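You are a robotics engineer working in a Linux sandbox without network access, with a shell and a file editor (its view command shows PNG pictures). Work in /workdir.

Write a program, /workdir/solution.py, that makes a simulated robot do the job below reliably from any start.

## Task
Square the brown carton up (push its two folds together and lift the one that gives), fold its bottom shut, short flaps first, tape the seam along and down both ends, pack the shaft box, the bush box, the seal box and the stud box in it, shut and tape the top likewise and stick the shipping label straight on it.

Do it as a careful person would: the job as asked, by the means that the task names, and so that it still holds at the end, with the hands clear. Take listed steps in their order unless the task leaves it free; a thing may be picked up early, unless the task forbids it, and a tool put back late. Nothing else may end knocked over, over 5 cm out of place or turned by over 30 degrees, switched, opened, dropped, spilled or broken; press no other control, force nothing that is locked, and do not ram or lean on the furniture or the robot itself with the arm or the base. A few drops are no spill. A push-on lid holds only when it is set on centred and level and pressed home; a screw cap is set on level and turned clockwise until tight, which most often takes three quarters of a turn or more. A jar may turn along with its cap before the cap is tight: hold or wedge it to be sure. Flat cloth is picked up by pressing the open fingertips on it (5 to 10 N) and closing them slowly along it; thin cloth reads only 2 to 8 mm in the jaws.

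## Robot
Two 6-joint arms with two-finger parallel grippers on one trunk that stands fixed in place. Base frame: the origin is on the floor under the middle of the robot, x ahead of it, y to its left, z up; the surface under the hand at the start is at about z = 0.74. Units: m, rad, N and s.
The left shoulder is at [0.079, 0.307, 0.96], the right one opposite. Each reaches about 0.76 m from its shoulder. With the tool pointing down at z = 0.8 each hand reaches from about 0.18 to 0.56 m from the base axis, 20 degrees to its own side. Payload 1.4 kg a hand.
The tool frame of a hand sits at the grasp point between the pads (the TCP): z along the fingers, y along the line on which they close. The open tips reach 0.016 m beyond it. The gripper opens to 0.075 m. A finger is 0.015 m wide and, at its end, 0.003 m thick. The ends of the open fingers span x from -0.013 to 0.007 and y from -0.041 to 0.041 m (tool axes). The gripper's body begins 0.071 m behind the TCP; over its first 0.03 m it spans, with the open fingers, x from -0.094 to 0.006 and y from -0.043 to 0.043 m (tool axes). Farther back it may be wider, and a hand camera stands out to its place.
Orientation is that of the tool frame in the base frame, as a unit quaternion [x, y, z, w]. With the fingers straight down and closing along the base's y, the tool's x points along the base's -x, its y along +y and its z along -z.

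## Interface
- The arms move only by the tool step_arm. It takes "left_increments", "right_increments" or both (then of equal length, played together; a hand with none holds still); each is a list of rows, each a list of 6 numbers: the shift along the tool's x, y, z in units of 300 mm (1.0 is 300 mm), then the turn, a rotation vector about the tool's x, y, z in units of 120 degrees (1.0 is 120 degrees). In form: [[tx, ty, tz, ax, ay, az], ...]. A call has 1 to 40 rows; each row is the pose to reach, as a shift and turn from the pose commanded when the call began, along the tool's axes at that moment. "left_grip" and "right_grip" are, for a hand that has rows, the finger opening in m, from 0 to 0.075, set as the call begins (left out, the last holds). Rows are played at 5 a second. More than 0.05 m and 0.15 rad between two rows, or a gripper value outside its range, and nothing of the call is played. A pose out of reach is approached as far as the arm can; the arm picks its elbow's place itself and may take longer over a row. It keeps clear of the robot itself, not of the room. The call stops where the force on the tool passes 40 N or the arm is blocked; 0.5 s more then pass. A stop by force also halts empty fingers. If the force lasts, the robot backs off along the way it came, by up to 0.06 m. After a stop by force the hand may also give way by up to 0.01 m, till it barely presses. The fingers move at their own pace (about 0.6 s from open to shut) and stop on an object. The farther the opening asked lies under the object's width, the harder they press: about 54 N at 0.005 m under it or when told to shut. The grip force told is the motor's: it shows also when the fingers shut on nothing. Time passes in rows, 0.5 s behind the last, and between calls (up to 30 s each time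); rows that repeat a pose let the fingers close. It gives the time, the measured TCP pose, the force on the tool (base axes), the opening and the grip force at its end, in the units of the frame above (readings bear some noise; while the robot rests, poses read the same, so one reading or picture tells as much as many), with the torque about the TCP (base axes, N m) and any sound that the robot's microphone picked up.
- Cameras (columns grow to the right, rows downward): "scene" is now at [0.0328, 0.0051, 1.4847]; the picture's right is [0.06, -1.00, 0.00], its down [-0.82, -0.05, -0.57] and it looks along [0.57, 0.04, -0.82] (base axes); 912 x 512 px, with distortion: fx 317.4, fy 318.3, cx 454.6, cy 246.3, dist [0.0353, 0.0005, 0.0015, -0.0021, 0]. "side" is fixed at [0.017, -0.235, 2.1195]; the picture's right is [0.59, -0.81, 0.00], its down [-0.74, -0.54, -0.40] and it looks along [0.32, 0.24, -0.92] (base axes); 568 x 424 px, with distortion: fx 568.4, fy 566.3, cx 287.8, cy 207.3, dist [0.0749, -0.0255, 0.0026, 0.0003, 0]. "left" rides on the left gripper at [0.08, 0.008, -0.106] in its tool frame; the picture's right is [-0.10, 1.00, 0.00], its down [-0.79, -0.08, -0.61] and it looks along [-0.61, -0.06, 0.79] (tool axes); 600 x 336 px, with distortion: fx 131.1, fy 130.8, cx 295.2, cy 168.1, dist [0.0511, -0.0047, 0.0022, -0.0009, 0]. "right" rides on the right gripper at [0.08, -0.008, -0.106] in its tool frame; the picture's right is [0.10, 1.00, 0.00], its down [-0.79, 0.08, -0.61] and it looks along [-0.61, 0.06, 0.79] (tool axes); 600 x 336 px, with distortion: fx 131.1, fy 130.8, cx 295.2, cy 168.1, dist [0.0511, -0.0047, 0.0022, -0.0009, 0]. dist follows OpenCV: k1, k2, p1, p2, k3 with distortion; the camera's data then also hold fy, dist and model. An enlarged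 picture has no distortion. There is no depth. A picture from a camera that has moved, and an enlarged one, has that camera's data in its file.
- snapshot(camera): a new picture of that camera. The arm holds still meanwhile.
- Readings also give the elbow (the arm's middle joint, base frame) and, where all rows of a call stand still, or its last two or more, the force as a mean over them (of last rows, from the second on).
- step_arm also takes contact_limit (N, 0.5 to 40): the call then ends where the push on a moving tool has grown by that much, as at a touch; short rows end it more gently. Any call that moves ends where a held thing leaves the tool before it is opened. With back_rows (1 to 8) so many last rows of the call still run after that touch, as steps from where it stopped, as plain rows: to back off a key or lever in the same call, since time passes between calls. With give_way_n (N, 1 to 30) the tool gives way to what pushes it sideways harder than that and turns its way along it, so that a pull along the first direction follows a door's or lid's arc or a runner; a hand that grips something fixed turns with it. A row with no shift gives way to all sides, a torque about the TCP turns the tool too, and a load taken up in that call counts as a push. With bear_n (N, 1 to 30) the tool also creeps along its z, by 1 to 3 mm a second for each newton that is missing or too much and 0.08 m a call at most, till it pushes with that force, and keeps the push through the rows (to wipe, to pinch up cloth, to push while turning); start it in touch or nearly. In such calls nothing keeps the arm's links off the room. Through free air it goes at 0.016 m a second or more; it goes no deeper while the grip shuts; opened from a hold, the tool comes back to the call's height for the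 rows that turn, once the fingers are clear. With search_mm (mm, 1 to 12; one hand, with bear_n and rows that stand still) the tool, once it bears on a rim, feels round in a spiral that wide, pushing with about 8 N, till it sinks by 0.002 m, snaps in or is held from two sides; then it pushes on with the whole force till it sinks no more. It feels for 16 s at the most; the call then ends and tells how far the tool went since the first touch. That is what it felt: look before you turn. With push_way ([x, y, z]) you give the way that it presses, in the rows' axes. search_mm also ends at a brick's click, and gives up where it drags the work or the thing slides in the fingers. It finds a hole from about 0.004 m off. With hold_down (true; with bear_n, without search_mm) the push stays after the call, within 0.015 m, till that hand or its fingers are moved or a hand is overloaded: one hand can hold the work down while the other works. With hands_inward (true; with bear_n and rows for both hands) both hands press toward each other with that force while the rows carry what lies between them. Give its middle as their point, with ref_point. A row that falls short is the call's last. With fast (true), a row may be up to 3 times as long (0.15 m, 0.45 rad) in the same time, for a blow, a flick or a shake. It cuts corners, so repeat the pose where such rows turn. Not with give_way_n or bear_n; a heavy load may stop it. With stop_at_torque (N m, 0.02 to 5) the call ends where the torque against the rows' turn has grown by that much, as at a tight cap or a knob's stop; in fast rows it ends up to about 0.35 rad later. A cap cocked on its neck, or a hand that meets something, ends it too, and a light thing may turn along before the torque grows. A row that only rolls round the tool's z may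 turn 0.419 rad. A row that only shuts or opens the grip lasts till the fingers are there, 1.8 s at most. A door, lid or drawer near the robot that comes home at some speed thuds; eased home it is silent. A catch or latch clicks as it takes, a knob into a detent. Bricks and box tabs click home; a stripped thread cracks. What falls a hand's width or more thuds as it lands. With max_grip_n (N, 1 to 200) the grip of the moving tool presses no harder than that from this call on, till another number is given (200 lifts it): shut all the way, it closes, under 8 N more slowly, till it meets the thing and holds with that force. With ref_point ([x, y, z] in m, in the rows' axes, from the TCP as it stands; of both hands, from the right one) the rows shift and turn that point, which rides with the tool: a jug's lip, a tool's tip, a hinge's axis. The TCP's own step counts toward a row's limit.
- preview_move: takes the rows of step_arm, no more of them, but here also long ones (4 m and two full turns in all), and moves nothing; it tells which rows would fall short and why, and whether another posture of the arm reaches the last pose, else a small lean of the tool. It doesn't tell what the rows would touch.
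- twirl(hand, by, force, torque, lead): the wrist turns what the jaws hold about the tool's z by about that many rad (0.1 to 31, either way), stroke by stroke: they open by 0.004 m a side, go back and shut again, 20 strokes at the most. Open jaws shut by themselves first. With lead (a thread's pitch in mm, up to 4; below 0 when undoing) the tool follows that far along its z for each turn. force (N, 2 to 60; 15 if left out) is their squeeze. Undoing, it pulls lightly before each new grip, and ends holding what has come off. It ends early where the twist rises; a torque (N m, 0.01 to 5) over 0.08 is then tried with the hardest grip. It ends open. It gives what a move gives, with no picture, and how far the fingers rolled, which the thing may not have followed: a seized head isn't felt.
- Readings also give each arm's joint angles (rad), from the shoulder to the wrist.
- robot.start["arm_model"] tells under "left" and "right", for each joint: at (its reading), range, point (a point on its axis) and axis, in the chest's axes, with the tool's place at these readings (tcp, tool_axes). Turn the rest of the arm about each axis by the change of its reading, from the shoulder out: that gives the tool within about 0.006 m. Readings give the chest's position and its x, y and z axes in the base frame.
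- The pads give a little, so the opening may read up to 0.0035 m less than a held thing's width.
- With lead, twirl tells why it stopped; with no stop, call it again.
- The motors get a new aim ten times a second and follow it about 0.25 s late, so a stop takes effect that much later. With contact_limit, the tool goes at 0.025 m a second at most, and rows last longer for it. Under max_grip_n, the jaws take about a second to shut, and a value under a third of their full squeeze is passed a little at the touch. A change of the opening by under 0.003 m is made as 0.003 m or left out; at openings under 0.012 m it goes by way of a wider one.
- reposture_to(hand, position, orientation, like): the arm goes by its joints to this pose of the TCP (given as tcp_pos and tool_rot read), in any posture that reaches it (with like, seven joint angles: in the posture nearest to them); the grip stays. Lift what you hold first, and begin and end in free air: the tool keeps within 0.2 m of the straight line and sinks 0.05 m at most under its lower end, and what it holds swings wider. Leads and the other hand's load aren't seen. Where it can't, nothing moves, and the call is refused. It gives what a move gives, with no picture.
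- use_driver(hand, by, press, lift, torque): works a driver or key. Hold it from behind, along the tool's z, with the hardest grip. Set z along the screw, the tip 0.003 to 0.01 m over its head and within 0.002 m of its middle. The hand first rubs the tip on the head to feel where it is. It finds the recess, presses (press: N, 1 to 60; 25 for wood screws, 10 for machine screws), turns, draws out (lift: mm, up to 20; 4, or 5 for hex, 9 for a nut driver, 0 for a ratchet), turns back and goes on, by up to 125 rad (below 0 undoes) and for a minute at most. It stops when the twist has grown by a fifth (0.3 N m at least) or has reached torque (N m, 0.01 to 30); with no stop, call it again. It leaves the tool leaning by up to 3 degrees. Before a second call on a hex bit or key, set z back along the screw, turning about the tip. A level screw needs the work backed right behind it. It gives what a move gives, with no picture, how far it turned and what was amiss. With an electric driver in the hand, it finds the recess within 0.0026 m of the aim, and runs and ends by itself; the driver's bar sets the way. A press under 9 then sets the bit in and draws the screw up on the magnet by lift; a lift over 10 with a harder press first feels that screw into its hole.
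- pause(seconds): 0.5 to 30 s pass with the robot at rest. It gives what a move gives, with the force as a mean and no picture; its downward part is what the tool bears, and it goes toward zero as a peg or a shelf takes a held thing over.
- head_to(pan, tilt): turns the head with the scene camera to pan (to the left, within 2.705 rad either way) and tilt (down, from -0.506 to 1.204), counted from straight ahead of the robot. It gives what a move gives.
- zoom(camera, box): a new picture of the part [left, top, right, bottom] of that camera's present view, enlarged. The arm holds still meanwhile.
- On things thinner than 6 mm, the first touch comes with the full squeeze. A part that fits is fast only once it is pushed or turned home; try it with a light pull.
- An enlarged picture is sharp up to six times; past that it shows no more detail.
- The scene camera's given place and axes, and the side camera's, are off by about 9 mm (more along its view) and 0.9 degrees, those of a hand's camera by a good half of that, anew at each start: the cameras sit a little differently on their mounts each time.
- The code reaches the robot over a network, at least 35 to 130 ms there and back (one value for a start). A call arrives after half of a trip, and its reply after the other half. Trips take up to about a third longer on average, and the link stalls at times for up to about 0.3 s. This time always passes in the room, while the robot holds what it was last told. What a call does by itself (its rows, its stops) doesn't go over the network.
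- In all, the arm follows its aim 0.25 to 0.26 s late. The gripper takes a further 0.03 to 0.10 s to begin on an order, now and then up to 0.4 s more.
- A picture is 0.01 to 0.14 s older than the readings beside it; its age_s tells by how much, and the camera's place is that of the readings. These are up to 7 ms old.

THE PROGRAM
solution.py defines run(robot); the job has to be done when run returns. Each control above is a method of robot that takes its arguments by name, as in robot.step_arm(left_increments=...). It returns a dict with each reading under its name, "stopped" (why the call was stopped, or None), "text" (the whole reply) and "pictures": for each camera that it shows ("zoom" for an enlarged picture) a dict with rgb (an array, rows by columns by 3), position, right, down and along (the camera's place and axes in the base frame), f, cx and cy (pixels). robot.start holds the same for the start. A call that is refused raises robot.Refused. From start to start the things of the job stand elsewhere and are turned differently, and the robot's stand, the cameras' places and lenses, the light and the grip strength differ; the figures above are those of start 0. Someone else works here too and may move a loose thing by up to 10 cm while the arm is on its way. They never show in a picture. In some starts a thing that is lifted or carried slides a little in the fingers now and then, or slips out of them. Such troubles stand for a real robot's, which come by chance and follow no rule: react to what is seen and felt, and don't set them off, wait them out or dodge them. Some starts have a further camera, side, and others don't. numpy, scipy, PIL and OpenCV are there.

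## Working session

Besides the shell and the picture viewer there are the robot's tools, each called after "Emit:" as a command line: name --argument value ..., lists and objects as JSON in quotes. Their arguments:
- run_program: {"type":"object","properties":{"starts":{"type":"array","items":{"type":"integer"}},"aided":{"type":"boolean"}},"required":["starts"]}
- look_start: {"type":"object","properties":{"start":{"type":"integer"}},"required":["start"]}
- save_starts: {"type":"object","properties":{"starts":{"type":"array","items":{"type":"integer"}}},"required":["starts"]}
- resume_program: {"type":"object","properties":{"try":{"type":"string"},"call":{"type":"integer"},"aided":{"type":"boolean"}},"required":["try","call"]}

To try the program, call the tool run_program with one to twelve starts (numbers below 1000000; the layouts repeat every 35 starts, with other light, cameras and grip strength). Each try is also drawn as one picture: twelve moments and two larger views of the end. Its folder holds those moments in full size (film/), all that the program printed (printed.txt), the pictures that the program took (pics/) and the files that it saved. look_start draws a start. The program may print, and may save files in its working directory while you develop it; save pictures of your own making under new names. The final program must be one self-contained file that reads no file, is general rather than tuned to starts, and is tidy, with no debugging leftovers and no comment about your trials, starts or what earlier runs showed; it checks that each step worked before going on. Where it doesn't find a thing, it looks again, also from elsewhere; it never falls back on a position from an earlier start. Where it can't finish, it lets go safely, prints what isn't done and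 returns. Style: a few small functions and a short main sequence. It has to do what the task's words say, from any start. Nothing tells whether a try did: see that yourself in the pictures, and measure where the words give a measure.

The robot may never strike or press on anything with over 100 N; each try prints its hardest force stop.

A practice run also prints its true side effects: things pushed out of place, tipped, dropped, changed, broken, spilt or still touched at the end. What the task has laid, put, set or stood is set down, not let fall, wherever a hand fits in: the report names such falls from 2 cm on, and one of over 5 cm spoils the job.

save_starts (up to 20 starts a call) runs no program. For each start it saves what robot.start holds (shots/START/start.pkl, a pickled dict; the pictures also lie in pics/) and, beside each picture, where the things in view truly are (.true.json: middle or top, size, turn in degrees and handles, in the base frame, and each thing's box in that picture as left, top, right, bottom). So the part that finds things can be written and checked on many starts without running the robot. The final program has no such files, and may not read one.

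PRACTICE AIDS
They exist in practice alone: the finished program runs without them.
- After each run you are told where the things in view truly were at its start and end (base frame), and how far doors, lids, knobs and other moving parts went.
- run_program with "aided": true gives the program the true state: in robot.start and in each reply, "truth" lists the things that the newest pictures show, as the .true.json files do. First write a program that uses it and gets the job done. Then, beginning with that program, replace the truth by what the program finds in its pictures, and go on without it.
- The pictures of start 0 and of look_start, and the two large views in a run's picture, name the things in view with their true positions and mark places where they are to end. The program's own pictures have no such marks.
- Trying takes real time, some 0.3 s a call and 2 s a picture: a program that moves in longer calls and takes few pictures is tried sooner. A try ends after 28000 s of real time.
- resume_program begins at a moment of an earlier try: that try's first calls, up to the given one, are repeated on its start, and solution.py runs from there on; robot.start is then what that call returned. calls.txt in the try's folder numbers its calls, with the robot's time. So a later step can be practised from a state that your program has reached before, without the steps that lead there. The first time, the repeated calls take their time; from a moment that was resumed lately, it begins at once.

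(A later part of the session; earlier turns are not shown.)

Emit:
run_program --starts '[53,40,47,42,69,48,35,56,61,44,41,39]' --aided true

```text
start 53: the program ran to its end; ended at 1207 s after 756 calls; force stops 0; side effects: none; picture: runs/081_start53/film.png
truly, at the start (base frame, m): shaft box middle [0.563, 0.183, 0.765], turned -11.0 degrees; brown carton inside top [0.315, 0.145, 0.828], turned -90.0 degrees; bush box middle [0.574, 0.326, 0.757], turned -44.0 degrees; seal box middle [0.405, 0.442, 0.753], turned -8.0 degrees; stud box middle [0.222, 0.323, 0.754], turned 86.0 degrees; shipping label middle [0.315, -0.41, 0.815], turned -90.0 degrees; label feeder middle [0.341, -0.41, 0.777], turned -90.0 degrees; red tape gun middle [0.379, -0.251, 0.769], turned 2.0 degrees; brown carton left bottom flap middle [0.27, 0.18, 0.749], turned to 0.0 degrees (shut 90.0, open 0.0); brown carton left wall middle [0.36, 0.18, 0.749], turned to 2.0 degrees (shut 90.0, open 0.0); brown carton front bottom flap middle [0.266, 0.145, 0.742], turned to 0.0 degrees (shut 90.0, open 0.0); brown carton left top flap middle [0.45, 0.18, 0.749], turned to 0.0 degrees (shut 90.0, open 0.0); brown carton front top flap middle [0.454, 0.145, 0.742], turned to 0.0 degrees (shut 90.0, open 0.0); brown carton right bottom flap middle [0.27, -0.06, 0.745], turned to -0.0 degrees (shut 90.0, open 0.0); brown carton right wall middle [0.36, -0.06, 0.745], turned to 2.0 degrees (shut 90.0, open 0.0); brown carton right top flap middle [0.45, -0.06, 0.745], turned to -0.0 degrees (shut 90.0, open 0.0)
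truly, at the end (base frame, m): brown carton middle [0.445, 0.211, 0.792], turned -97.0 degrees; shaft box middle [0.394, 0.145, 0.772], turned -100.0 degrees; brown carton inside top [0.359, 0.221, 0.748], turned -97.0 degrees; bush box middle [0.323, 0.137, 0.764], turned -95.0 degrees; seal box middle [0.41, 0.219, 0.756], turned -100.0 degrees; stud box middle [0.334, 0.212, 0.776], turned -95.0 degrees; shipping label middle [0.322, 0.133, 0.865], turned 152.0 degrees; label feeder middle [0.341, -0.41, 0.777], turned -90.0 degrees; brown carton left wall middle [0.373, 0.339, 0.792], turned to 87.8 degrees (shut 90.0, open 0.0); brown carton left top flap middle [0.369, 0.296, 0.834], turned to 96.8 degrees (shut 90.0, open 0.0); brown carton back top flap middle [0.267, 0.225, 0.886], turned to -6.4 degrees (shut 90.0, open 0.0)
truly, parts that move: brown carton left bottom flap turns from 90 (shut) to 0 (open) degrees: 0 at the start, 0 to 153.7 on the way, 89.7 at the end; brown carton left wall turns from 90 (shut) to 0 (open) degrees: 2 at the start, 2 to 135 on the way, 87.8 at the end; brown carton front bottom flap turns from 90 (shut) to 0 (open) degrees: 0 at the start, 0 to 90.4 on the way, 90 at the end; brown carton left top flap turns from 90 (shut) to 0 (open) degrees: 0 at the start, 0 to 159.2 on the way, 96.8 at the end; brown carton front top flap turns from 90 (shut) to 0 (open) degrees: 0 at the start, -1.3 to 3.6 on the way, -0.3 at the end; brown carton right bottom flap turns from 90 (shut) to 0 (open) degrees: -0 at the start, -0 to 153.5 on the way, 89.7 at the end; brown carton right wall turns from 90 (shut) to 0 (open) degrees: 2 at the start, 2 to 93.2 on the way, 87.8 at the end; brown carton right top flap turns from 90 (shut)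 to 0 (open) degrees: -0 at the start, -2.2 to 102.4 on the way, 55.7 at the end

start 40: the program ran to its end; ended at 1286 s after 828 calls; force stops 0; side effects: seal box was let fall 2 cm into its place; picture: runs/081_start40/film.png
truly, at the start (base frame, m): shaft box middle [0.657, 0.217, 0.765], turned 71.0 degrees; brown carton inside top [0.393, 0.123, 0.828], turned -77.0 degrees; bush box middle [0.472, 0.366, 0.757], turned 55.0 degrees; seal box middle [0.586, 0.42, 0.753], turned -35.0 degrees; stud box middle [0.366, 0.35, 0.754], turned -140.0 degrees; shipping label middle [0.395, -0.433, 0.815], turned -63.0 degrees; brown carton back bottom flap middle [0.384, -0.054, 0.752], turned to 0.0 degrees (shut 90.0, open 0.0); brown carton front bottom flap middle [0.345, 0.111, 0.742], turned to 0.0 degrees (shut 90.0, open 0.0); brown carton left bottom flap middle [0.34, 0.146, 0.749], turned to 0.0 degrees (shut 90.0, open 0.0); brown carton back wall middle [0.475, -0.032, 0.752], turned to 178.0 degrees (shut 90.0, open 0.0); brown carton left wall middle [0.428, 0.167, 0.749], turned to 2.0 degrees (shut 90.0, open 0.0); brown carton back top flap middle [0.567, -0.01, 0.752], turned to 0.0 degrees (shut 90.0, open 0.0); brown carton front top flap middle [0.527, 0.155, 0.742], turned to 0.0 degrees (shut 90.0, open 0.0); brown carton left top flap middle [0.515, 0.188, 0.749], turned to 0.0 degrees (shut 90.0, open 0.0); red tape gun middle [0.56, -0.25, 0.769], turned 4.0 degrees
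truly, at the end (base frame, m): brown carton middle [0.52, 0.058, 0.792], turned -77.0 degrees; shaft box middle [0.488, -0.02, 0.773], turned -82.0 degrees; brown carton inside top [0.435, 0.039, 0.748], turned -77.0 degrees; bush box middle [0.424, -0.047, 0.764], turned -77.0 degrees; seal box middle [0.469, 0.059, 0.758], turned 106.0 degrees; stud box middle [0.406, 0.03, 0.775], turned 103.0 degrees; shipping label middle [0.394, 0.024, 0.845], turned 12.0 degrees; label feeder middle [0.418, -0.422, 0.777], turned -63.0 degrees
truly, parts that move: brown carton back bottom flap turns from 90 (shut) to 0 (open) degrees: 0 at the start, 0 to 90.4 on the way, 90 at the end; brown carton front bottom flap turns from 90 (shut) to 0 (open) degrees: 0 at the start, -0.2 to 90.4 on the way, 90 at the end; brown carton left bottom flap turns from 90 (shut) to 0 (open) degrees: 0 at the start, 0 to 152.2 on the way, 89.7 at the end; brown carton back wall turns from 90 (shut) to 0 (open) degrees: 178 at the start, 45 to 178 on the way, 91.9 at the end; brown carton left wall turns from 90 (shut) to 0 (open) degrees: 2 at the start, 2 to 135 on the way, 88.1 at the end; brown carton back top flap turns from 90 (shut) to 0 (open) degrees: 0 at the start, -1.7 to 90.3 on the way, 90.2 at the end; brown carton front top flap turns from 90 (shut) to 0 (open) degrees: 0 at the start, -1.6 to 90.3 on the way, 90.2 at the end; brown carton left top flap turns from 90 (shut) to 0 (open) degrees: 0 at the start, 0 to 158 on the way, 96.3 at the end

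start 47: the program ran to its end; ended at 357 s after 255 calls; force stops 0; side effects: none; picture: runs/081_start47/film.png
truly, at the start (base frame, m): shaft box middle [0.474, 0.52, 0.765], turned -86.0 degrees; brown carton inside top [0.267, 0.209, 0.828], turned -80.0 degrees; bush box middle [0.369, 0.443, 0.757], turned 36.0 degrees; seal box middle [0.507, 0.32, 0.753], turned 73.0 degrees; stud box middle [0.241, 0.467, 0.754], turned -80.0 degrees; shipping label middle [0.262, -0.372, 0.815], turned -124.0 degrees; brown carton back bottom flap middle [0.249, 0.033, 0.752], turned to 0.0 degrees (shut 90.0, open 0.0); brown carton back wall middle [0.342, 0.05, 0.752], turned to 178.0 degrees (shut 90.0, open 0.0); brown carton back top flap middle [0.434, 0.066, 0.752], turned to 0.0 degrees (shut 90.0, open 0.0); brown carton front bottom flap middle [0.219, 0.2, 0.742], turned to 0.0 degrees (shut 90.0, open 0.0); brown carton left bottom flap middle [0.217, 0.235, 0.749], turned to 0.0 degrees (shut 90.0, open 0.0); brown carton left wall middle [0.305, 0.251, 0.749], turned to 2.0 degrees (shut 90.0, open 0.0); brown carton front top flap middle [0.404, 0.234, 0.742], turned to 0.0 degrees (shut 90.0, open 0.0); brown carton left top flap middle [0.393, 0.267, 0.749], turned to 0.0 degrees (shut 90.0, open 0.0); red tape gun middle [0.474, -0.167, 0.769], turned -9.0 degrees
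truly, at the end (base frame, m): brown carton middle [0.446, 0.058, 0.742], turned -78.0 degrees; shaft box middle [0.506, 0.513, 0.765], turned 154.0 degrees; bush box middle [0.38, 0.564, 0.757], turned 4.0 degrees; seal box middle [0.52, 0.351, 0.753], turned -59.0 degrees; stud box middle [0.241, 0.467, 0.754], turned -80.0 degrees; shipping label middle [0.262, -0.372, 0.815], turned -124.0 degrees; red tape gun middle [0.406, -0.503, 0.769], turned -167.0 degrees; label feeder middle [0.283, -0.387, 0.777], turned -124.0 degrees
truly, parts that move: brown carton back bottom flap turns from 90 (shut) to 0 (open) degrees: 0 at the start, 0 to 0 on the way, 0 at the end; brown carton back wall turns from 90 (shut) to 0 (open) degrees: 178 at the start, 47.7 to 178 on the way, 102.7 at the end; brown carton back top flap turns from 90 (shut) to 0 (open) degrees: 0 at the start, 0 to 0.4 on the way, 0.4 at the end; brown carton front bottom flap turns from 90 (shut) to 0 (open) degrees: 0 at the start, 0 to 0.2 on the way, 0.2 at the end; brown carton left bottom flap turns from 90 (shut) to 0 (open) degrees: 0 at the start, 0 to 0 on the way, 0 at the end; brown carton left wall turns from 90 (shut) to 0 (open) degrees: 2 at the start, 2 to 132.3 on the way, 77.3 at the end; brown carton front top flap turns from 90 (shut) to 0 (open) degrees: 0 at the start, 0 to 1.2 on the way, 1.2 at the end; brown carton left top flap turns from 90 (shut) to 0 (open) degrees: 0 at the start, -0.3 to 0 on the way, -0.3 at the end

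start 42: the program ran to its end; ended at 1263 s after 739 calls; force stops 0; side effects: none; picture: runs/081_start42/film.png
truly, at the start (base frame, m): brown carton middle [0.46, 0.045, 0.742], turned -90.0 degrees; shaft box middle [0.678, 0.203, 0.765], turned 60.0 degrees; brown carton inside top [0.415, 0.045, 0.828], turned -90.0 degrees; bush box middle [0.505, 0.25, 0.757], turned -94.0 degrees; seal box middle [0.633, 0.313, 0.753], turned -129.0 degrees; stud box middle [0.291, 0.172, 0.754], turned 96.0 degrees; shipping label middle [0.415, -0.51, 0.815], turned -90.0 degrees; brown carton back bottom flap middle [0.366, -0.125, 0.752], turned to 0.0 degrees (shut 90.0, open 0.0); brown carton front bottom flap middle [0.366, 0.045, 0.742], turned to 0.0 degrees (shut 90.0, open 0.0); brown carton left bottom flap middle [0.37, 0.08, 0.749], turned to 0.0 degrees (shut 90.0, open 0.0); brown carton back wall middle [0.46, -0.125, 0.752], turned to 178.0 degrees (shut 90.0, open 0.0); brown carton left wall middle [0.46, 0.08, 0.749], turned to 2.0 degrees (shut 90.0, open 0.0); brown carton back top flap middle [0.554, -0.125, 0.752], turned to 0.0 degrees (shut 90.0, open 0.0); brown carton front top flap middle [0.554, 0.045, 0.742], turned to 0.0 degrees (shut 90.0, open 0.0); brown carton left top flap middle [0.55, 0.08, 0.749], turned to 0.0 degrees (shut 90.0, open 0.0); red tape gun middle [0.479, -0.351, 0.769], turned 2.0 degrees
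truly, at the end (base frame, m): brown carton middle [0.505, 0.036, 0.792], turned 139.0 degrees; shaft box middle [0.481, 0.117, 0.773], turned 138.0 degrees; brown carton inside top [0.562, 0.101, 0.748], turned 139.0 degrees; bush box middle [0.523, 0.178, 0.764], turned -36.0 degrees; seal box middle [0.538, 0.066, 0.756], turned 138.0 degrees; stud box middle [0.581, 0.126, 0.775], turned -36.0 degrees; shipping label middle [0.415, -0.51, 0.815], turned -90.0 degrees; label feeder middle [0.441, -0.51, 0.777], turned -90.0 degrees; red tape gun middle [0.573, -0.543, 0.769], turned -93.0 degrees
truly, parts that move: brown carton back bottom flap turns from 90 (shut) to 0 (open) degrees: 0 at the start, -1.3 to 90.5 on the way, 90 at the end; brown carton front bottom flap turns from 90 (shut) to 0 (open) degrees: 0 at the start, 0 to 90.4 on the way, 90 at the end; brown carton left bottom flap turns from 90 (shut) to 0 (open) degrees: 0 at the start, 0 to 153.9 on the way, 89.8 at the end; brown carton back wall turns from 90 (shut) to 0 (open) degrees: 178 at the start, 45 to 178 on the way, 92.3 at the end; brown carton left wall turns from 90 (shut) to 0 (open) degrees: 2 at the start, 2 to 135 on the way, 87.7 at the end; brown carton back top flap turns from 90 (shut) to 0 (open) degrees: 0 at the start, -1.7 to 7.3 on the way, 0.7 at the end; brown carton front top flap turns from 90 (shut) to 0 (open) degrees: 0 at the start, -1 to 8.5 on the way, 1.5 at the end; brown carton left top flap turns from 90 (shut) to 0 (open) degrees: 0 at the start, 0 to 162.6 on the way, 99 at the end

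start 69: the program ran to its end; ended at 390 s after 241 calls; force stops 4, the hardest at 40 N; side effects: none; picture: runs/081_start69/film.png
truly, at the start (base frame, m): shaft box middle [0.573, 0.582, 0.765], turned 147.0 degrees; brown carton inside top [0.473, 0.244, 0.828], turned -88.0 degrees; bush box middle [0.428, 0.486, 0.757], turned -124.0 degrees; seal box middle [0.309, 0.415, 0.753], turned -13.0 degrees; stud box middle [0.33, 0.513, 0.754], turned 50.0 degrees; shipping label middle [0.47, -0.333, 0.815], turned -62.0 degrees; brown carton back bottom flap middle [0.428, 0.073, 0.752], turned to 0.0 degrees (shut 90.0, open 0.0); brown carton right bottom flap middle [0.433, 0.038, 0.745], turned to -0.0 degrees (shut 90.0, open 0.0); red tape gun middle [0.394, -0.146, 0.769], turned 0.0 degrees; brown carton back wall middle [0.522, 0.075, 0.752], turned to 178.0 degrees (shut 90.0, open 0.0); brown carton front bottom flap middle [0.423, 0.243, 0.742], turned to 0.0 degrees (shut 90.0, open 0.0); brown carton left bottom flap middle [0.426, 0.278, 0.749], turned to 0.0 degrees (shut 90.0, open 0.0); brown carton back top flap middle [0.616, 0.078, 0.752], turned to 0.0 degrees (shut 90.0, open 0.0); brown carton left wall middle [0.516, 0.28, 0.749], turned to 2.0 degrees (shut 90.0, open 0.0); label feeder middle [0.493, -0.321, 0.777], turned -62.0 degrees
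truly, at the end (base frame, m): brown carton middle [0.393, 0.165, 0.742], turned -67.0 degrees; shaft box middle [0.573, 0.582, 0.765], turned 147.0 degrees; brown carton inside top [0.352, 0.148, 0.828], turned -67.0 degrees; bush box middle [0.451, 0.494, 0.757], turned 88.0 degrees; seal box middle [0.499, 0.401, 0.753], turned -61.0 degrees; stud box middle [0.28, 0.573, 0.754], turned 29.0 degrees; shipping label middle [0.47, -0.333, 0.815], turned -62.0 degrees; red tape gun middle [0.432, -0.465, 0.769], turned 178.0 degrees
truly, parts that move: brown carton back bottom flap turns from 90 (shut) to 0 (open) degrees: 0 at the start, 0 to 0.4 on the way, 0.3 at the end; brown carton right bottom flap turns from 90 (shut) to 0 (open) degrees: -0 at the start, -0 to -0 on the way, 0 at the end; brown carton back wall turns from 90 (shut) to 0 (open) degrees: 178 at the start, 178 to 178 on the way, 178 at the end; brown carton front bottom flap turns from 90 (shut) to 0 (open) degrees: 0 at the start, 0 to 0 on the way, 0 at the end; brown carton left bottom flap turns from 90 (shut) to 0 (open) degrees: 0 at the start, 0 to 0 on the way, 0 at the end; brown carton back top flap turns from 90 (shut) to 0 (open) degrees: 0 at the start, 0 to 0 on the way, 0 at the end; brown carton left wall turns from 90 (shut) to 0 (open) degrees: 2 at the start, 2 to 2 on the way, 2 at the end; brown carton front top flap turns from 90 (shut) to 0 (open) degrees: 0 at the start, 0 to 0 on the way, 0 at the end

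start 48: the program ran to its end; ended at 590 s after 368 calls; force stops 0; side effects: none; picture: runs/081_start48/film.png
truly, at the start (base frame, m): shaft box middle [0.656, 0.513, 0.765], turned 125.0 degrees; brown carton inside top [0.462, 0.208, 0.828], turned -101.0 degrees; bush box middle [0.523, 0.437, 0.757], turned 7.0 degrees; seal box middle [0.404, 0.417, 0.753], turned 19.0 degrees; stud box middle [0.49, 0.528, 0.754], turned 126.0 degrees; shipping label middle [0.556, -0.361, 0.815], turned -67.0 degrees; brown carton back bottom flap middle [0.38, 0.051, 0.752], turned to 0.0 degrees (shut 90.0, open 0.0); brown carton right bottom flap middle [0.376, 0.016, 0.745], turned to -0.0 degrees (shut 90.0, open 0.0); brown carton back wall middle [0.472, 0.033, 0.752], turned to 178.0 degrees (shut 90.0, open 0.0); brown carton front bottom flap middle [0.413, 0.218, 0.742], turned to 0.0 degrees (shut 90.0, open 0.0); brown carton left bottom flap middle [0.424, 0.251, 0.749], turned to 0.0 degrees (shut 90.0, open 0.0); brown carton back top flap middle [0.564, 0.014, 0.752], turned to 0.0 degrees (shut 90.0, open 0.0); brown carton left wall middle [0.512, 0.234, 0.749], turned to 2.0 degrees (shut 90.0, open 0.0); brown carton front top flap middle [0.597, 0.181, 0.742], turned to 0.0 degrees (shut 90.0, open 0.0); brown carton left top flap middle [0.6, 0.216, 0.749], turned to 0.0 degrees (shut 90.0, open 0.0); red tape gun middle [0.589, -0.171, 0.769], turned -4.0 degrees
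truly, at the end (base frame, m): brown carton middle [0.359, 0.046, 0.876], turned -68.0 degrees; shaft box middle [0.656, 0.513, 0.765], turned 125.0 degrees; brown carton inside top [0.439, 0.079, 0.921], turned -68.0 degrees; bush box middle [0.552, 0.429, 0.757], turned 2.0 degrees; seal box middle [0.403, 0.58, 0.753], turned 3.0 degrees; stud box middle [0.49, 0.528, 0.754], turned 126.0 degrees; shipping label middle [0.556, -0.361, 0.815], turned -67.0 degrees; red tape gun middle [0.369, -0.509, 0.769], turned 76.0 degrees
truly, parts that move: brown carton back bottom flap turns from 90 (shut) to 0 (open) degrees: 0 at the start, -2.3 to 90.5 on the way, 90.4 at the end; brown carton right bottom flap turns from 90 (shut) to 0 (open) degrees: -0 at the start, -0 to 161.6 on the way, 98.6 at the end; brown carton back wall turns from 90 (shut) to 0 (open) degrees: 178 at the start, 45 to 178 on the way, 92.3 at the end; brown carton front bottom flap turns from 90 (shut) to 0 (open) degrees: 0 at the start, -0.9 to 90.3 on the way, 89.1 at the end; brown carton left bottom flap turns from 90 (shut) to 0 (open) degrees: 0 at the start, 0 to 149.3 on the way, 91.3 at the end; brown carton back top flap turns from 90 (shut) to 0 (open) degrees: 0 at the start, -0.7 to 1.6 on the way, 0 at the end; brown carton left wall turns from 90 (shut) to 0 (open) degrees: 2 at the start, 2 to 135 on the way, 87.7 at the end; brown carton front top flap turns from 90 (shut) to 0 (open) degrees: 0 at the start, -0.6 to 3.2 on the way, 0.1 at the end

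start 35: the program ran to its end; ended at 329 s after 246 calls; force stops 0; side effects: none; picture: runs/081_start35/film.png
truly, at the start (base frame, m): shaft box middle [0.715, 0.475, 0.765], turned -147.0 degrees; brown carton inside top [0.376, 0.18, 0.828], turned -67.0 degrees; bush box middle [0.51, 0.473, 0.757], turned -128.0 degrees; seal box middle [0.417, 0.453, 0.753], turned 148.0 degrees; stud box middle [0.338, 0.418, 0.754], turned -80.0 degrees; shipping label middle [0.44, -0.34, 0.815], turned -119.0 degrees; brown carton back bottom flap middle [0.396, 0.004, 0.752], turned to 0.0 degrees (shut 90.0, open 0.0); brown carton front bottom flap middle [0.33, 0.161, 0.742], turned to 0.0 degrees (shut 90.0, open 0.0); brown carton left bottom flap middle [0.32, 0.195, 0.749], turned to 0.0 degrees (shut 90.0, open 0.0); brown carton back wall middle [0.482, 0.04, 0.752], turned to 178.0 degrees (shut 90.0, open 0.0); brown carton left wall middle [0.403, 0.229, 0.749], turned to 2.0 degrees (shut 90.0, open 0.0); red tape gun middle [0.501, -0.158, 0.769], turned 14.0 degrees; brown carton back top flap middle [0.569, 0.076, 0.752], turned to 0.0 degrees (shut 90.0, open 0.0); brown carton front top flap middle [0.503, 0.233, 0.742], turned to 0.0 degrees (shut 90.0, open 0.0); brown carton left top flap middle [0.486, 0.264, 0.749], turned to 0.0 degrees (shut 90.0, open 0.0); label feeder middle [0.463, -0.352, 0.777], turned -119.0 degrees
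truly, at the end (base frame, m): brown carton middle [0.381, 0.138, 0.876], turned -85.0 degrees; shaft box middle [0.715, 0.475, 0.765], turned -147.0 degrees; brown carton inside top [0.467, 0.145, 0.921], turned -85.0 degrees; bush box middle [0.51, 0.473, 0.757], turned -128.0 degrees; seal box middle [0.453, 0.545, 0.753], turned 152.0 degrees; stud box middle [0.299, 0.424, 0.754], turned -88.0 degrees; shipping label middle [0.44, -0.34, 0.815], turned -119.0 degrees; red tape gun middle [0.372, -0.506, 0.769], turned 138.0 degrees; label feeder middle [0.463, -0.352, 0.777], turned -119.0 degrees
truly, parts that move: brown carton back bottom flap turns from 90 (shut) to 0 (open) degrees: 0 at the start, -1.9 to 1.2 on the way, 0.7 at the end; brown carton front bottom flap turns from 90 (shut) to 0 (open) degrees: 0 at the start, 0 to 0.1 on the way, 0.1 at the end; brown carton left bottom flap turns from 90 (shut) to 0 (open) degrees: 0 at the start, 0 to 4.3 on the way, 1.5 at the end; brown carton back wall turns from 90 (shut) to 0 (open) degrees: 178 at the start, 45 to 178 on the way, 109.2 at the end; brown carton left wall turns from 90 (shut) to 0 (open) degrees: 2 at the start, 2 to 135 on the way, 70.8 at the end; brown carton back top flap turns from 90 (shut) to 0 (open) degrees: 0 at the start, 0 to 1.2 on the way, 1 at the end; brown carton front top flap turns from 90 (shut) to 0 (open) degrees: 0 at the start, 0 to 0.5 on the way, 0.5 at the end; brown carton left top flap turns from 90 (shut) to 0 (open) degrees: 0 at the start, 0 to 1.7 on the way, 1.3 at the end

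start 56: the program ran to its end; ended at 1244 s after 794 calls; force stops 0; side effects: sp label on the floor; picture: runs/081_start56/film.png
truly, at the start (base frame, m): shaft box middle [0.704, 0.321, 0.765], turned -123.0 degrees; brown carton inside top [0.471, 0.165, 0.828], turned -82.0 degrees; bush box middle [0.666, 0.451, 0.757], turned -71.0 degrees; seal box middle [0.546, 0.38, 0.753], turned -107.0 degrees; stud box middle [0.427, 0.393, 0.754], turned 20.0 degrees; shipping label middle [0.56, -0.446, 0.815], turned -57.0 degrees; brown carton back bottom flap middle [0.445, -0.01, 0.752], turned to 0.0 degrees (shut 90.0, open 0.0); brown carton front bottom flap middle [0.422, 0.159, 0.742], turned to 0.0 degrees (shut 90.0, open 0.0); brown carton back wall middle [0.538, 0.003, 0.752], turned to 178.0 degrees (shut 90.0, open 0.0); brown carton left bottom flap middle [0.421, 0.194, 0.749], turned to 0.0 degrees (shut 90.0, open 0.0); brown carton left wall middle [0.51, 0.206, 0.749], turned to 2.0 degrees (shut 90.0, open 0.0); brown carton back top flap middle [0.631, 0.016, 0.752], turned to 0.0 degrees (shut 90.0, open 0.0)
truly, at the end (base frame, m): brown carton middle [0.557, 0.26, 0.175], turned -63.0 degrees; shaft box middle [0.555, 0.234, 0.028], turned 111.0 degrees; bush box middle [0.601, 0.236, 0.026], turned -69.0 degrees; seal box middle [0.507, 0.335, 0.031], turned 27.0 degrees; stud box middle [0.552, 0.338, 0.019], turned -63.0 degrees; shipping label middle [0.34, -0.747, 0.0], turned -21.0 degrees
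truly, parts that move: brown carton back bottom flap turns from 90 (shut) to 0 (open) degrees: 0 at the start, -0.4 to 90.5 on the way, 90 at the end; brown carton front bottom flap turns from 90 (shut) to 0 (open) degrees: 0 at the start, -0.4 to 90.6 on the way, 90 at the end; brown carton back wall turns from 90 (shut) to 0 (open) degrees: 178 at the start, 45 to 178 on the way, 92.3 at the end; brown carton left bottom flap turns from 90 (shut) to 0 (open) degrees: 0 at the start, 0 to 159.4 on the way, 89.8 at the end; brown carton left wall turns from 90 (shut) to 0 (open) degrees: 2 at the start, 2 to 135 on the way, 87.7 at the end; brown carton back top flap turns from 90 (shut) to 0 (open) degrees: 0 at the start, -6 to 13.3 on the way, 13.3 at the end; brown carton right wall turns from 90 (shut) to 0 (open) degrees: 2 at the start, 2 to 93.7 on the way, 87.7 at the end; brown carton right bottom flap turns from 90 (shut) to 0 (open) degrees: -0 at the start, -0 to 150.8 on the way, 89.7 at the end

start 61: the program ran to its end; ended at 648 s after 373 calls; force stops 0; side effects: none; picture: runs/081_start61/film.png
truly, at the start (base frame, m): shaft box middle [0.72, 0.479, 0.765], turned -133.0 degrees; brown carton inside top [0.49, 0.142, 0.828], turned -94.0 degrees; bush box middle [0.503, 0.427, 0.757], turned 168.0 degrees; seal box middle [0.584, 0.346, 0.753], turned -91.0 degrees; stud box middle [0.428, 0.355, 0.754], turned 12.0 degrees; shipping label middle [0.576, -0.399, 0.815], turned -98.0 degrees; brown carton back bottom flap middle [0.428, -0.023, 0.752], turned to 0.0 degrees (shut 90.0, open 0.0); brown carton back wall middle [0.522, -0.03, 0.752], turned to 178.0 degrees (shut 90.0, open 0.0); brown carton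 front bottom flap middle [0.441, 0.146, 0.742], turned to 0.0 degrees (shut 90.0, open 0.0); brown carton left bottom flap middle [0.447, 0.181, 0.749], turned to 0.0 degrees (shut 90.0, open 0.0); brown carton left wall middle [0.537, 0.174, 0.749], turned to 2.0 degrees (shut 90.0, open 0.0); red tape gun middle [0.545, -0.218, 0.769], turned 2.0 degrees; brown carton back top flap middle [0.615, -0.037, 0.752], turned to 0.0 degrees (shut 90.0, open 0.0); brown carton front top flap middle [0.628, 0.132, 0.742], turned to 0.0 degrees (shut 90.0, open 0.0)
truly, at the end (base frame, m): brown carton middle [0.424, 0.003, 0.742], turned -85.0 degrees; shaft box middle [0.72, 0.479, 0.765], turned -133.0 degrees; brown carton inside top [0.379, -0.001, 0.828], turned -85.0 degrees; bush box middle [0.522, 0.424, 0.757], turned 91.0 degrees; seal box middle [0.584, 0.346, 0.753], turned -91.0 degrees; stud box middle [0.5, 0.523, 0.754], turned -59.0 degrees; shipping label middle [0.578, -0.398, 0.815], turned -98.0 degrees; red tape gun middle [0.375, -0.63, 0.769], turned 72.0 degrees
truly, parts that move: brown carton back bottom flap turns from 90 (shut) to 0 (open) degrees: 0 at the start, -0.3 to 90.5 on the way, 90.5 at the end; brown carton back wall turns from 90 (shut) to 0 (open) degrees: 178 at the start, 45 to 178 on the way, 92.2 at the end; brown carton front bottom flap turns from 90 (shut) to 0 (open) degrees: 0 at the start, 0 to 90.4 on the way, 90.3 at the end; brown carton left bottom flap turns from 90 (shut) to 0 (open) degrees: 0 at the start, 0 to 157 on the way, 94.1 at the end; brown carton left wall turns from 90 (shut) to 0 (open) degrees: 2 at the start, 2 to 135 on the way, 87.8 at the end; brown carton back top flap turns from 90 (shut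) to 0 (open) degrees: 0 at the start, -2.5 to 1.7 on the way, 1.4 at the end; brown carton front top flap turns from 90 (shut) to 0 (open) degrees: 0 at the start, 0 to 2.9 on the way, 1.2 at the end; brown carton right bottom flap turns from 90 (shut) to 0 (open) degrees: -0 at the start, -0 to 163.6 on the way, 98.5 at the end

start 44: the program ran to its end; ended at 1203 s after 750 calls; force stops 0; side effects: none; picture: runs/081_start44/film.png
truly, at the start (base frame, m): shaft box middle [0.573, 0.331, 0.765], turned -140.0 degrees; brown carton inside top [0.365, 0.095, 0.828], turned -90.0 degrees; bush box middle [0.603, 0.073, 0.757], turned 77.0 degrees; seal box middle [0.3, 0.406, 0.753], turned 66.0 degrees; stud box middle [0.365, 0.259, 0.754], turned -13.0 degrees; shipping label middle [0.365, -0.46, 0.815], turned -90.0 degrees; label feeder middle [0.391, -0.46, 0.777], turned -90.0 degrees; red tape gun middle [0.429, -0.301, 0.769], turned 2.0 degrees; brown carton left bottom flap middle [0.32, 0.13, 0.749], turned to 0.0 degrees (shut 90.0, open 0.0); brown carton left wall middle [0.41, 0.13, 0.749], turned to 2.0 degrees (shut 90.0, open 0.0); brown carton front bottom flap middle [0.316, 0.095, 0.742], turned to 0.0 degrees (shut 90.0, open 0.0); brown carton left top flap middle [0.5, 0.13, 0.749], turned to 0.0 degrees (shut 90.0, open 0.0); brown carton right bottom flap middle [0.32, -0.11, 0.745], turned to -0.0 degrees (shut 90.0, open 0.0); brown carton front top flap middle [0.504, 0.095, 0.742], turned to 0.0 degrees (shut 90.0, open 0.0); brown carton right wall middle [0.41, -0.11, 0.745], turned to 2.0 degrees (shut 90.0, open 0.0); brown carton back bottom flap middle [0.316, -0.075, 0.752], turned to 0.0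 degrees (shut 90.0, open 0.0)
truly, at the end (base frame, m): brown carton middle [0.375, 0.229, 0.792], turned -76.0 degrees; shaft box middle [0.352, 0.15, 0.772], turned 103.0 degrees; brown carton inside top [0.291, 0.208, 0.748], turned -76.0 degrees; bush box middle [0.281, 0.126, 0.764], turned 107.0 degrees; seal box middle [0.334, 0.224, 0.756], turned -77.0 degrees; stud box middle [0.272, 0.201, 0.776], turned -74.0 degrees; shipping label middle [0.291, 0.006, 0.74], turned -141.0 degrees; label feeder middle [0.391, -0.46, 0.777], turned -91.0 degrees; brown carton left wall middle [0.262, 0.324, 0.792], turned to 87.8 degrees (shut 90.0, open 0.0); brown carton left top flap middle [0.274, 0.283, 0.832], turned to 99.8 degrees (shut 90.0, open 0.0); brown carton left bottom flap middle [0.274, 0.282, 0.746], turned to 89.9 degrees (shut 90.0, open 0.0)
truly, parts that move: brown carton left bottom flap turns from 90 (shut) to 0 (open) degrees: 0 at the start, 0 to 161.1 on the way, 89.9 at the end; brown carton left wall turns from 90 (shut) to 0 (open) degrees: 2 at the start, 2 to 135 on the way, 87.8 at the end; brown carton front bottom flap turns from 90 (shut) to 0 (open) degrees: 0 at the start, -2.7 to 90.5 on the way, 90 at the end; brown carton left top flap turns from 90 (shut) to 0 (open) degrees: 0 at the start, 0 to 163.6 on the way, 99.8 at the end; brown carton right bottom flap turns from 90 (shut) to 0 (open) degrees: -0 at the start, -0 to 162 on the way, 89.7 at the end; brown carton front top flap turns from 90 (shut) to 0 (open) degrees: 0 at the start, -2.1 to 2.4 on the way, 0.1 at the end; brown carton right wall turns from 90 (shut) to 0 (open) degrees: 2 at the start, 2 to 93.7 on the way, 87.8 at the end; brown carton back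 bottom flap turns from 90 (shut) to 0 (open) degrees: 0 at the start, -3.1 to 90.5 on the way, 90 at the end
the shaft box slipped from the fingers

start 41: the program ran to its end; ended at 1337 s after 835 calls; force stops 0; side effects: none; picture: runs/081_start41/film.png
truly, at the start (base frame, m): shaft box middle [0.479, 0.432, 0.765], turned -83.0 degrees; brown carton inside top [0.32, 0.234, 0.828], turned -105.0 degrees; bush box middle [0.274, 0.5, 0.757], turned 47.0 degrees; seal box middle [0.569, 0.23, 0.753], turned -88.0 degrees; stud box middle [0.194, 0.22, 0.754], turned -98.0 degrees; shipping label middle [0.304, -0.387, 0.815], turned -68.0 degrees; brown carton back wall middle [0.32, 0.058, 0.752], turned to 178.0 degrees (shut 90.0, open 0.0); brown carton back bottom flap middle [0.229, 0.082, 0.752], turned to 0.0 degrees (shut 90.0, open 0.0); brown carton left bottom flap middle [0.284, 0.279, 0.749], turned to 0.0 degrees (shut 90.0, open 0.0); brown carton back top flap middle [0.411, 0.035, 0.752], turned to 0.0 degrees (shut 90.0, open 0.0); brown carton front bottom flap middle [0.272, 0.246, 0.742], turned to 0.0 degrees (shut 90.0, open 0.0); brown carton left wall middle [0.372, 0.257, 0.749], turned to 2.0 degrees (shut 90.0, open 0.0); brown carton left top flap middle [0.459, 0.234, 0.749], turned to 0.0 degrees (shut 90.0, open 0.0); brown carton front top flap middle [0.454, 0.199, 0.742], turned to 0.0 degrees (shut 90.0, open 0.0); red tape gun middle [0.462, -0.2, 0.769], turned 8.0 degrees; label feeder middle [0.328, -0.377, 0.777], turned -68.0 degrees
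truly, at the end (base frame, m): brown carton middle [0.522, 0.064, 0.792], turned -82.0 degrees; shaft box middle [0.489, -0.011, 0.772], turned -84.0 degrees; brown carton inside top [0.436, 0.053, 0.748], turned -82.0 degrees; bush box middle [0.418, -0.031, 0.764], turned -82.0 degrees; seal box middle [0.477, 0.068, 0.764], turned -81.0 degrees; stud box middle [0.418, 0.047, 0.775], turned 99.0 degrees; shipping label middle [0.305, -0.387, 0.815], turned -68.0 degrees; label feeder middle [0.329, -0.377, 0.777], turned -68.0 degrees
truly, parts that move: brown carton back wall turns from 90 (shut) to 0 (open) degrees: 178 at the start, 47 to 178 on the way, 92.2 at the end; brown carton back bottom flap turns from 90 (shut) to 0 (open) degrees: 0 at the start, 0 to 90.5 on the way, 90 at the end; brown carton left bottom flap turns from 90 (shut) to 0 (open) degrees: 0 at the start, 0 to 163.9 on the way, 89.7 at the end; brown carton back top flap turns from 90 (shut) to 0 (open) degrees: 0 at the start, -2.7 to 90.3 on the way, 90.2 at the end; brown carton front bottom flap turns from 90 (shut) to 0 (open) degrees: 0 at the start, -0.1 to 90.5 on the way, 90 at the end; brown carton left wall turns from 90 (shut) to 0 (open) degrees: 2 at the start, 2 to 133 on the way, 87.8 at the end; brown carton left top flap turns from 90 (shut) to 0 (open) degrees: 0 at the start, 0 to 161.7 on the way, 98.9 at the end; brown carton front top flap turns from 90 (shut) to 0 (open) degrees: 0 at the start, -0.9 to 90.3 on the way, 90.2 at the end

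start 39: the program ran to its end; ended at 1121 s after 678 calls; force stops 0; side effects: seal box was let fall 3 cm into its place; picture: runs/081_start39/film.png
truly, at the start (base frame, m): brown carton middle [0.364, 0.098, 0.742], turned -76.0 degrees; shaft box middle [0.514, 0.372, 0.765], turned -15.0 degrees; brown carton inside top [0.321, 0.087, 0.828], turned -76.0 degrees; bush box middle [0.507, 0.277, 0.757], turned 166.0 degrees; seal box middle [0.411, 0.342, 0.753], turned -103.0 degrees; stud box middle [0.318, 0.376, 0.754], turned -145.0 degrees; shipping label middle [0.494, -0.479, 0.815], turned -66.0 degrees; brown carton back bottom flap middle [0.316, -0.089, 0.752], turned to 0.0 degrees (shut 90.0, open 0.0); brown carton front bottom flap middle [0.274, 0.075, 0.742], turned to 0.0 degrees (shut 90.0, open 0.0); brown carton left bottom flap middle [0.269, 0.11, 0.749], turned to 0.0 degrees (shut 90.0, open 0.0); brown carton back wall middle [0.407, -0.066, 0.752], turned to 178.0 degrees (shut 90.0, open 0.0); brown carton left wall middle [0.356, 0.132, 0.749], turned to 2.0 degrees (shut 90.0, open 0.0); brown carton left top flap middle [0.443, 0.155, 0.749], turned to 0.0 degrees (shut 90.0, open 0.0); brown carton back top flap middle [0.497, -0.043, 0.752], turned to 0.0 degrees (shut 90.0, open 0.0); brown carton front top flap middle [0.455, 0.122, 0.742], turned to 0.0 degrees (shut 90.0, open 0.0); red tape gun middle [0.438, -0.275, 0.769], turned 6.0 degrees
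truly, at the end (base frame, m): brown carton middle [0.38, 0.084, 0.792], turned -58.0 degrees; shaft box middle [0.358, 0.007, 0.772], turned -59.0 degrees; bush box middle [0.313, -0.033, 0.77], turned 123.0 degrees; seal box middle [0.331, 0.082, 0.774], turned -58.0 degrees; stud box middle [0.284, 0.034, 0.781], turned 127.0 degrees; shipping label middle [0.262, 0.05, 0.801], turned 0.0 degrees; label feeder middle [0.518, -0.468, 0.777], turned -66.0 degrees
truly, parts that move: brown carton back bottom flap turns from 90 (shut) to 0 (open) degrees: 0 at the start, 0 to 90.8 on the way, 90 at the end; brown carton front bottom flap turns from 90 (shut) to 0 (open) degrees: 0 at the start, 0 to 90.8 on the way, 90 at the end; brown carton left bottom flap turns from 90 (shut) to 0 (open) degrees: 0 at the start, 0 to 166.2 on the way, 89.7 at the end; brown carton back wall turns from 90 (shut) to 0 (open) degrees: 178 at the start, 45 to 178 on the way, 90.6 at the end; brown carton left wall turns from 90 (shut) to 0 (open) degrees: 2 at the start, 2 to 135 on the way, 89.4 at the end; brown carton left top flap turns from 90 (shut) to 0 (open) degrees: 0 at the start, 0 to 166.1 on the way, 102.2 at the end; brown carton back top flap turns from 90 (shut) to 0 (open) degrees: 0 at the start, -13.2 to 61.3 on the way, -1.1 at the end; brown carton front top flap turns from 90 (shut) to 0 (open) degrees: 0 at the start, -6.3 to 9.4 on the way, -1 at the end
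```

```bash
cd /workdir; cp -r src src_081; for d in runs/081_start*; do echo "--- ${d##*_}: $(grep '^==' $d/o.txt | tail -1 | cut -c4-80) VB $(grep -c 'VISION BAD' $d/o.txt)"; awk '/^==/{s=$2} /^(solution\.|[a-zA-Z_.]*)?(Trouble|Error|Refused|Slipped)|Trouble:|Error:/{print "   step " s ": " $0}' $d/o.txt | grep -v raise | cut -c1-140; done
```

```text
--- start35: 5 folding the short bottom flaps: call 210 t 277 cpu 29 real 1196 VB 1
   step 5: <run_path>.Trouble: carton truly in a wrong state
--- start39: 18 end: call 672 t 1121 real 5347 VB 9
   step 14: <run_path>.Trouble: a place is out of reach
   step 15: <run_path>.Trouble: a place is out of reach
--- start40: 18 end: call 822 t 1286 real 5936 VB 7
--- start41: 18 end: call 831 t 1336 real 5945 VB 13
   step 16: <run_path>.Trouble: the arm found no free way
--- start42: 18 end: call 733 t 1263 real 5913 VB 9
   step 13: <run_path>.Trouble: the short flaps would not stay in
   step 14: <run_path>.Trouble: a place is out of reach
   step 15: <run_path>.Trouble: a place is out of reach
   step 16: <run_path>.Trouble: an arm was stopped on its way
   step 17: <run_path>.Trouble: a place is out of reach
--- start44: 18 end: call 742 t 1202 real 5500 VB 13
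   step 14: <run_path>.Trouble: a place is out of reach
   step 15: <run_path>.Trouble: the roller missed the carton
   step 16: <run_path>.Trouble: the label sits askew
--- start47: 5 folding the short bottom flaps: call 249 t 344 cpu 30 real 1438 VB 1
   step 5: <run_path>.Trouble: carton truly in a wrong state
--- start48: 8 turning it upright: call 335 t 527 cpu 39 real 2452 VB 2
   step 8: <run_path>.Trouble: the carton stands where it cannot be turned
--- start53: 18 end: call 752 t 1207 real 5684 VB 11
   step 14: <run_path>.Trouble: a place is out of reach
   step 15: <run_path>.Trouble: a place is out of reach
   step 16: <run_path>.Trouble: the label sits askew
--- start56: 18 end: call 790 t 1244 real 5738 VB 22
   step 13: <run_path>.Trouble: a place is out of reach
   step 14: <run_path>.Trouble: a place is out of reach
   step 15: <run_path>.Trouble: a place is out of reach
   step 16: <run_path>.Trouble: the label sits askew
   step 17: <run_path>.Trouble: a place is out of reach
--- start61: 8 turning it upright: call 331 t 554 cpu 37 real 2551 VB 1
   step 8: <run_path>.Trouble: an arm was stopped on its way
--- start69: 3 squaring the carton: call 179 t 279 cpu 25 real 1047 VB 3
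   step 3: <run_path>.Trouble: an arm was stopped on its way
```

```bash
cd /workdir; awk '/^== 8/,0' runs/081_start40/o.txt | grep -v "match\|^roll\| bend\|roller" | cut -c1-230
```

```text
== 8 turning it upright: call 369 t 575 cpu 43 real 2742
carton bottom shut (0.453 -0.069 63) 0.876 88 off [1.7 0.7 0.  1.3] {'far': 90, 'near': 90, 'left': 93, 'right': 93} []
carton bottom shut (0.478 0.061 9) 0.876 88 off [ 0.1 -2.5  0.   1.2] {'far': 90, 'near': 90, 'left': 93, 'right': 93} []
carton bottom shut (0.478 0.061 9) 0.876 88 off [-0.  -2.5  0.   1.2] {'far': 90, 'near': 90, 'left': 93, 'right': 93} []
turn 2 0.0011922824588089576 {'right': -90, 'left': -60}
 turning (array([ 0.003, -0.001,  0.165]), 88, 'axis', array([-0.01 ,  0.002,  1.   ]), [array([-0.005,  0.121, -0.009]), array([ 0.001, -0.126, -0.013])])
 turning (array([-0.003, -0.001,  0.193]), 88, 'axis', array([-0.766, -0.021,  0.643]), [array([ 0.001,  0.121, -0.012]), array([ 0.008, -0.126, -0.006])])
 turning (array([-0.011, -0.001,  0.133]), 88, 'axis', array([-1.   , -0.028,  0.   ]), [array([ 0.004,  0.121, -0.006]), array([ 0.009, -0.126,  0.007])])
 turning (array([-0.012, -0.001,  0.101]), 88, 'axis', array([-1.  , -0.03,  0.01]), [array([ 0.002,  0.122, -0.007]), array([ 0.009, -0.126,  0.005])])
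carton tipped (0.465 0.058 9) 0.829 88 off [-2.6  3.3  0.   0.8] {} []
turn 3 0.009650481538925027 {'right': -90, 'left': -75}
 turning (array([0.004, 0.002, 0.117]), 88, 'axis', array([-1.   ,  0.013,  0.01 ]), [array([-0.002,  0.123, -0.009]), array([-0.   , -0.124, -0.012])])
 turning (array([-0.003,  0.001,  0.136]), 88, 'axis', array([-0.664,  0.014, -0.748]), [array([ 0.003,  0.123, -0.01 ]), array([ 0.007, -0.124, -0.009])])
 turning (array([-0.011,  0.001,  0.099]), 88, 'axis', array([-0.017,  0.023, -1.   ]), [array([ 0.003,  0.123, -0.003]), array([ 0.009, -0.124,  0.005])])
 turning (array([-0.011,  0.001,  0.068]), 88, 'axis', array([-0.027,  0.024, -0.999]), [array([ 0.003,  0.123, -0.004]), array([ 0.008, -0.124,  0.004])])
== 9 packing the shaft box: call 409 t 651 cpu 47 real 3079
carton top open (0.469 0.059 10) 0.792 88 off [-1.4 -2.6  0.  -1.1] {'near': 1, 'far': 0, 'left': 1, 'right': 0} [1, 3, 2, 36]
  VISION BAD flap near 411
shaft box (0.594 0.526 1) 90 off [ 0.3 -0.4  0.   2. ]
has_moved shaft box True 1
  VISION BAD moved 416
shaft box (0.594 0.526 1) 90 off [ 0.3 -0.4  0.   2.5]
has_moved shaft box False 1
  in shaft box [ 0.035 -0.067  0.033] 86 90
  in bush box [0.229 0.256 0.017] -11 0
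  in seal box [0.183 0.335 0.013] -46 0
  in stud box [-0.082  0.343  0.014] 80 0
is_packed shaft box True True carton moved [ 3.6 -0.4  0.   2.2]
== 10 packing the bush box: call 437 t 695 cpu 51 real 3268
carton top open (0.471 0.056 11) 0.792 88 off [0.  4.  0.  2.1] {'near': 1, 'far': 0, 'left': 1, 'right': 0} [5, 0, 0, 45]
  VISION BAD flap near 438
bush box (0.646 0.351 0) 0 off [-1.7 -1.   0.   2. ]
has_moved bush box False 2
  in shaft box [ 0.038 -0.067  0.033] 84 90
  in bush box [-0.03  -0.078  0.024] 89 0
  in seal box [0.194 0.334 0.013] -47 0
  in stud box [-0.071  0.344  0.014] 79 0
is_packed bush box True True carton moved [-7.  -5.9  0.  -1.5]
== 11 packing the seal box: call 461 t 730 cpu 53 real 3418
carton top open (0.464 0.054 12) 0.792 88 off [0.3 3.4 0.  1.7] {'near': 0, 'far': 0, 'left': 1, 'right': 0} [15, 0, 2, 42]
  VISION BAD flap near 462
seal box (0.586 0.420 -35) 0 off [-0.5 -0.8  0.   1.5]
has_moved seal box True 1
  VISION BAD moved 467
seal box (0.586 0.420 -35) 0 off [-0.5 -0.8  0.   0. ]
has_moved seal box False 1
seal box (0.576 0.425 -61) 0 off [-1.  -0.6  0.   1. ]
has_moved seal box False 1
  in shaft box [ 0.037 -0.067  0.033] 84 90
  in bush box [-0.032 -0.078  0.024] 89 0
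  in seal box [0.037 0.014 0.019] -88 4
  in stud box [-0.071  0.345  0.014] 79 0
is_packed seal box True True carton moved [ 1.2 -3.2  0.  -1.4]
== 12 packing the stud box: call 506 t 800 cpu 57 real 3683
carton top open (0.465 0.054 12) 0.792 88 off [-0.5  0.2  0.  -0.9] {'near': 0, 'far': 0, 'left': 1, 'right': -1} [68, 0, 1, 1]
  VISION BAD flap left 507
stud box (0.325 0.377 91) 0 off [-1.1 -1.4  0.  -0.5]
has_moved stud box False 2
  STOP 527 stopped in row 1 (left hand): the arm was blocked (forearm on something outside); the commanded pose []
  in shaft box [ 0.038 -0.068  0.033] 84 90
  in bush box [-0.03  -0.078  0.024] 89 0
  in seal box [0.038 0.014 0.019] -88 4
  in stud box [-0.03  -0.     0.036] -90 28
is_packed stud box True True carton moved [-2.8 -1.4  0.   0.8]
== 13 folding the short top flaps: call 530 t 836 cpu 59 real 3849
carton top open (0.462 0.053 12) 0.792 88 off [-0.3  0.7  0.  -0.8] {'near': -2, 'far': 0, 'left': 1, 'right': -2} [113, 0, 2, 0]
  VISION BAD flap left 531
carton top open (0.481 0.055 2) 0.792 88 off [ 1.  -1.1  0.  -0.9] {'near': 24, 'far': 0, 'left': 97, 'right': 88} [99, 93, -1, 28]
== 14 folding the long top flaps: call 580 t 925 cpu 64 real 4314
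carton top open (0.481 0.055 2) 0.792 88 off [ 0.9 -1.1  0.  -1.1] {'near': 24, 'far': 0, 'left': 97, 'right': 88} [99, 94, -1, 27]
carton top open (0.481 0.055 2) 0.792 88 off [ 0.5 -1.3  0.  -0.9] {'near': 24, 'far': 0, 'left': 97, 'right': 88} [98, 93, -1, 28]
carton top open (0.495 0.055 67) 0.792 88 off [-0.1 -0.3  0.  -0.2] {'near': 24, 'far': 0, 'left': 96, 'right': 88} [98, 92, 3, 27]
carton top open (0.505 0.053 67) 0.792 88 off [-0.2 -0.6  0.  -0.5] {'near': 24, 'far': 1, 'left': 96, 'right': 88} [98, 91, 3, 26]
  STOP 633 None ['row 1 (row 1: the arm would meet the other arm; short by 0.006 m and 0.052 rad)']
  STOP 634 None ['row 1 (row 1: the arm would meet the other arm; short by 0.016 m and 0.087 rad)']
  STOP 636 None ['row 1 (row 1: the arm would meet the other arm; short by 0.012 m and 0.07 rad)']
  STOP 637 None ['row 1 (row 1: the arm would meet the other arm; short by 0.008 m and 0.052 rad)']
  STOP 638 None ['row 2 (row 2: the arm would meet the other arm; short by 0.013 m and 0.105 rad)']
  STOP 640 stopped in row 3 (right hand): the arm was blocked (hand on something outside); the commanded pose i ['row 2 (row 2: the arm would meet the other arm; short by 0.007 m and 0.07 rad)']
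carton top open (0.505 0.053 67) 0.792 88 off [-0.1 -0.5  0.  -0.9] {'near': 53, 'far': 53, 'left': 96, 'right': 89} [84, 92, 55, 53]
== 15 taping the top: call 646 t 1007 cpu 69 real 4699
gun (0.373 -0.634 73) 0 off [-0.6 -0.7  0.   0. ]
has_moved gun False 1
carton top ajar (0.505 0.052 67) 0.792 88 off [-0.9 -0.2  0.  -0.9] {'near': 53, 'far': 53, 'left': 96, 'right': 89} [84, 91, 54, 54]
hold -0.0031024232429586987 [-0.542  0.394 -8.833] bbf=90 btf=87 bw=92 fbf=90 ftf=87 lbf=90 ltf=96 lw=88 rbf=90 rtf=89
held (0.505 0.054 67) off [-3.1 -1.   0.  -0.4]
hold -0.004088571825793443 [ -0.838  -0.303 -12.927] bbf=90 btf=90 fbf=90 ftf=90 lbf=90 ltf=96 lw=88 rbf=90 rtf=90
held (0.502 0.058 67) off [-3.1 -2.6  0.  -0.7]
seam 14 1
taped 2 2 bbf=90 btf=90 bw=92 fbf=90 ftf=90 lbf=90 ltf=96 lw=88 rbf=90 rtf=90
carton top shut (0.501 0.057 67) 0.792 88 off [-2.2 -1.8  0.  -0.7] {'near': 90, 'far': 90, 'left': 96, 'right': 90} []
taped share 1.0 {'near': 90.2, 'far': 90.3, 'left': 96.5, 'right': 90.0}
== 16 sticking the label on: call 747 t 1133 cpu 74 real 5400
carton top shut (0.501 0.057 67) 0.792 88 off [-0.2 -2.6  0.  -0.5] {'near': 90, 'far': 90, 'left': 96, 'right': 90} []
carton top shut (0.436 0.035 15) 0.792 88 off [-0.4 -5.2  0.  -1.1] {'near': 90, 'far': 90, 'left': 96, 'right': 90} []
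carton top shut (0.435 0.037 14) 0.792 88 off [-0.2 -1.9  0.  -0.6] {'near': 90, 'far': 90, 'left': 96, 'right': 90} []
label plan 29.0 15 0 90 [0.391 0.025 0.847] 103.18119578688203 30
label (0.395 -0.433 27) off [-0.6  0.1  0.  -0.5]
laid (0.393 0.026 102) 1 [0.844, 0.865] off [-1.1 -3.1  0.   1.7] true from aim [ 2.1  0.9  0.  -1.2]
label lies [ 0.001 -0.002] 0.5
laid (0.394 0.024 102) 0 [0.845, 0.845] off [-2.6 -1.1  0.   0.2] true from aim [ 3.1 -1.1  0.  -1.2]
label ends [ 0.001 -0.002] -1.0
== 17 putting the tape gun back: call 789 t 1227 cpu 78 real 5766
carton top shut (0.434 0.038 14) 0.792 88 off [ 0.5 -1.9  0.  -0.8] {'near': 90, 'far': 90, 'left': 96, 'right': 90} []
gun (0.374 -0.629 72) 0 off [-0.8 -0.2  0.   1. ]
has_moved gun False 1
gun (0.385 -0.018 -32) 0 off [-1.8  0.4  2.   0. ]
has_moved gun False 3
gun (0.563 -0.251 2) 0 off [-1.2  1.1  0.   0. ]
== 18 end: call 822 t 1286 real 5936
```

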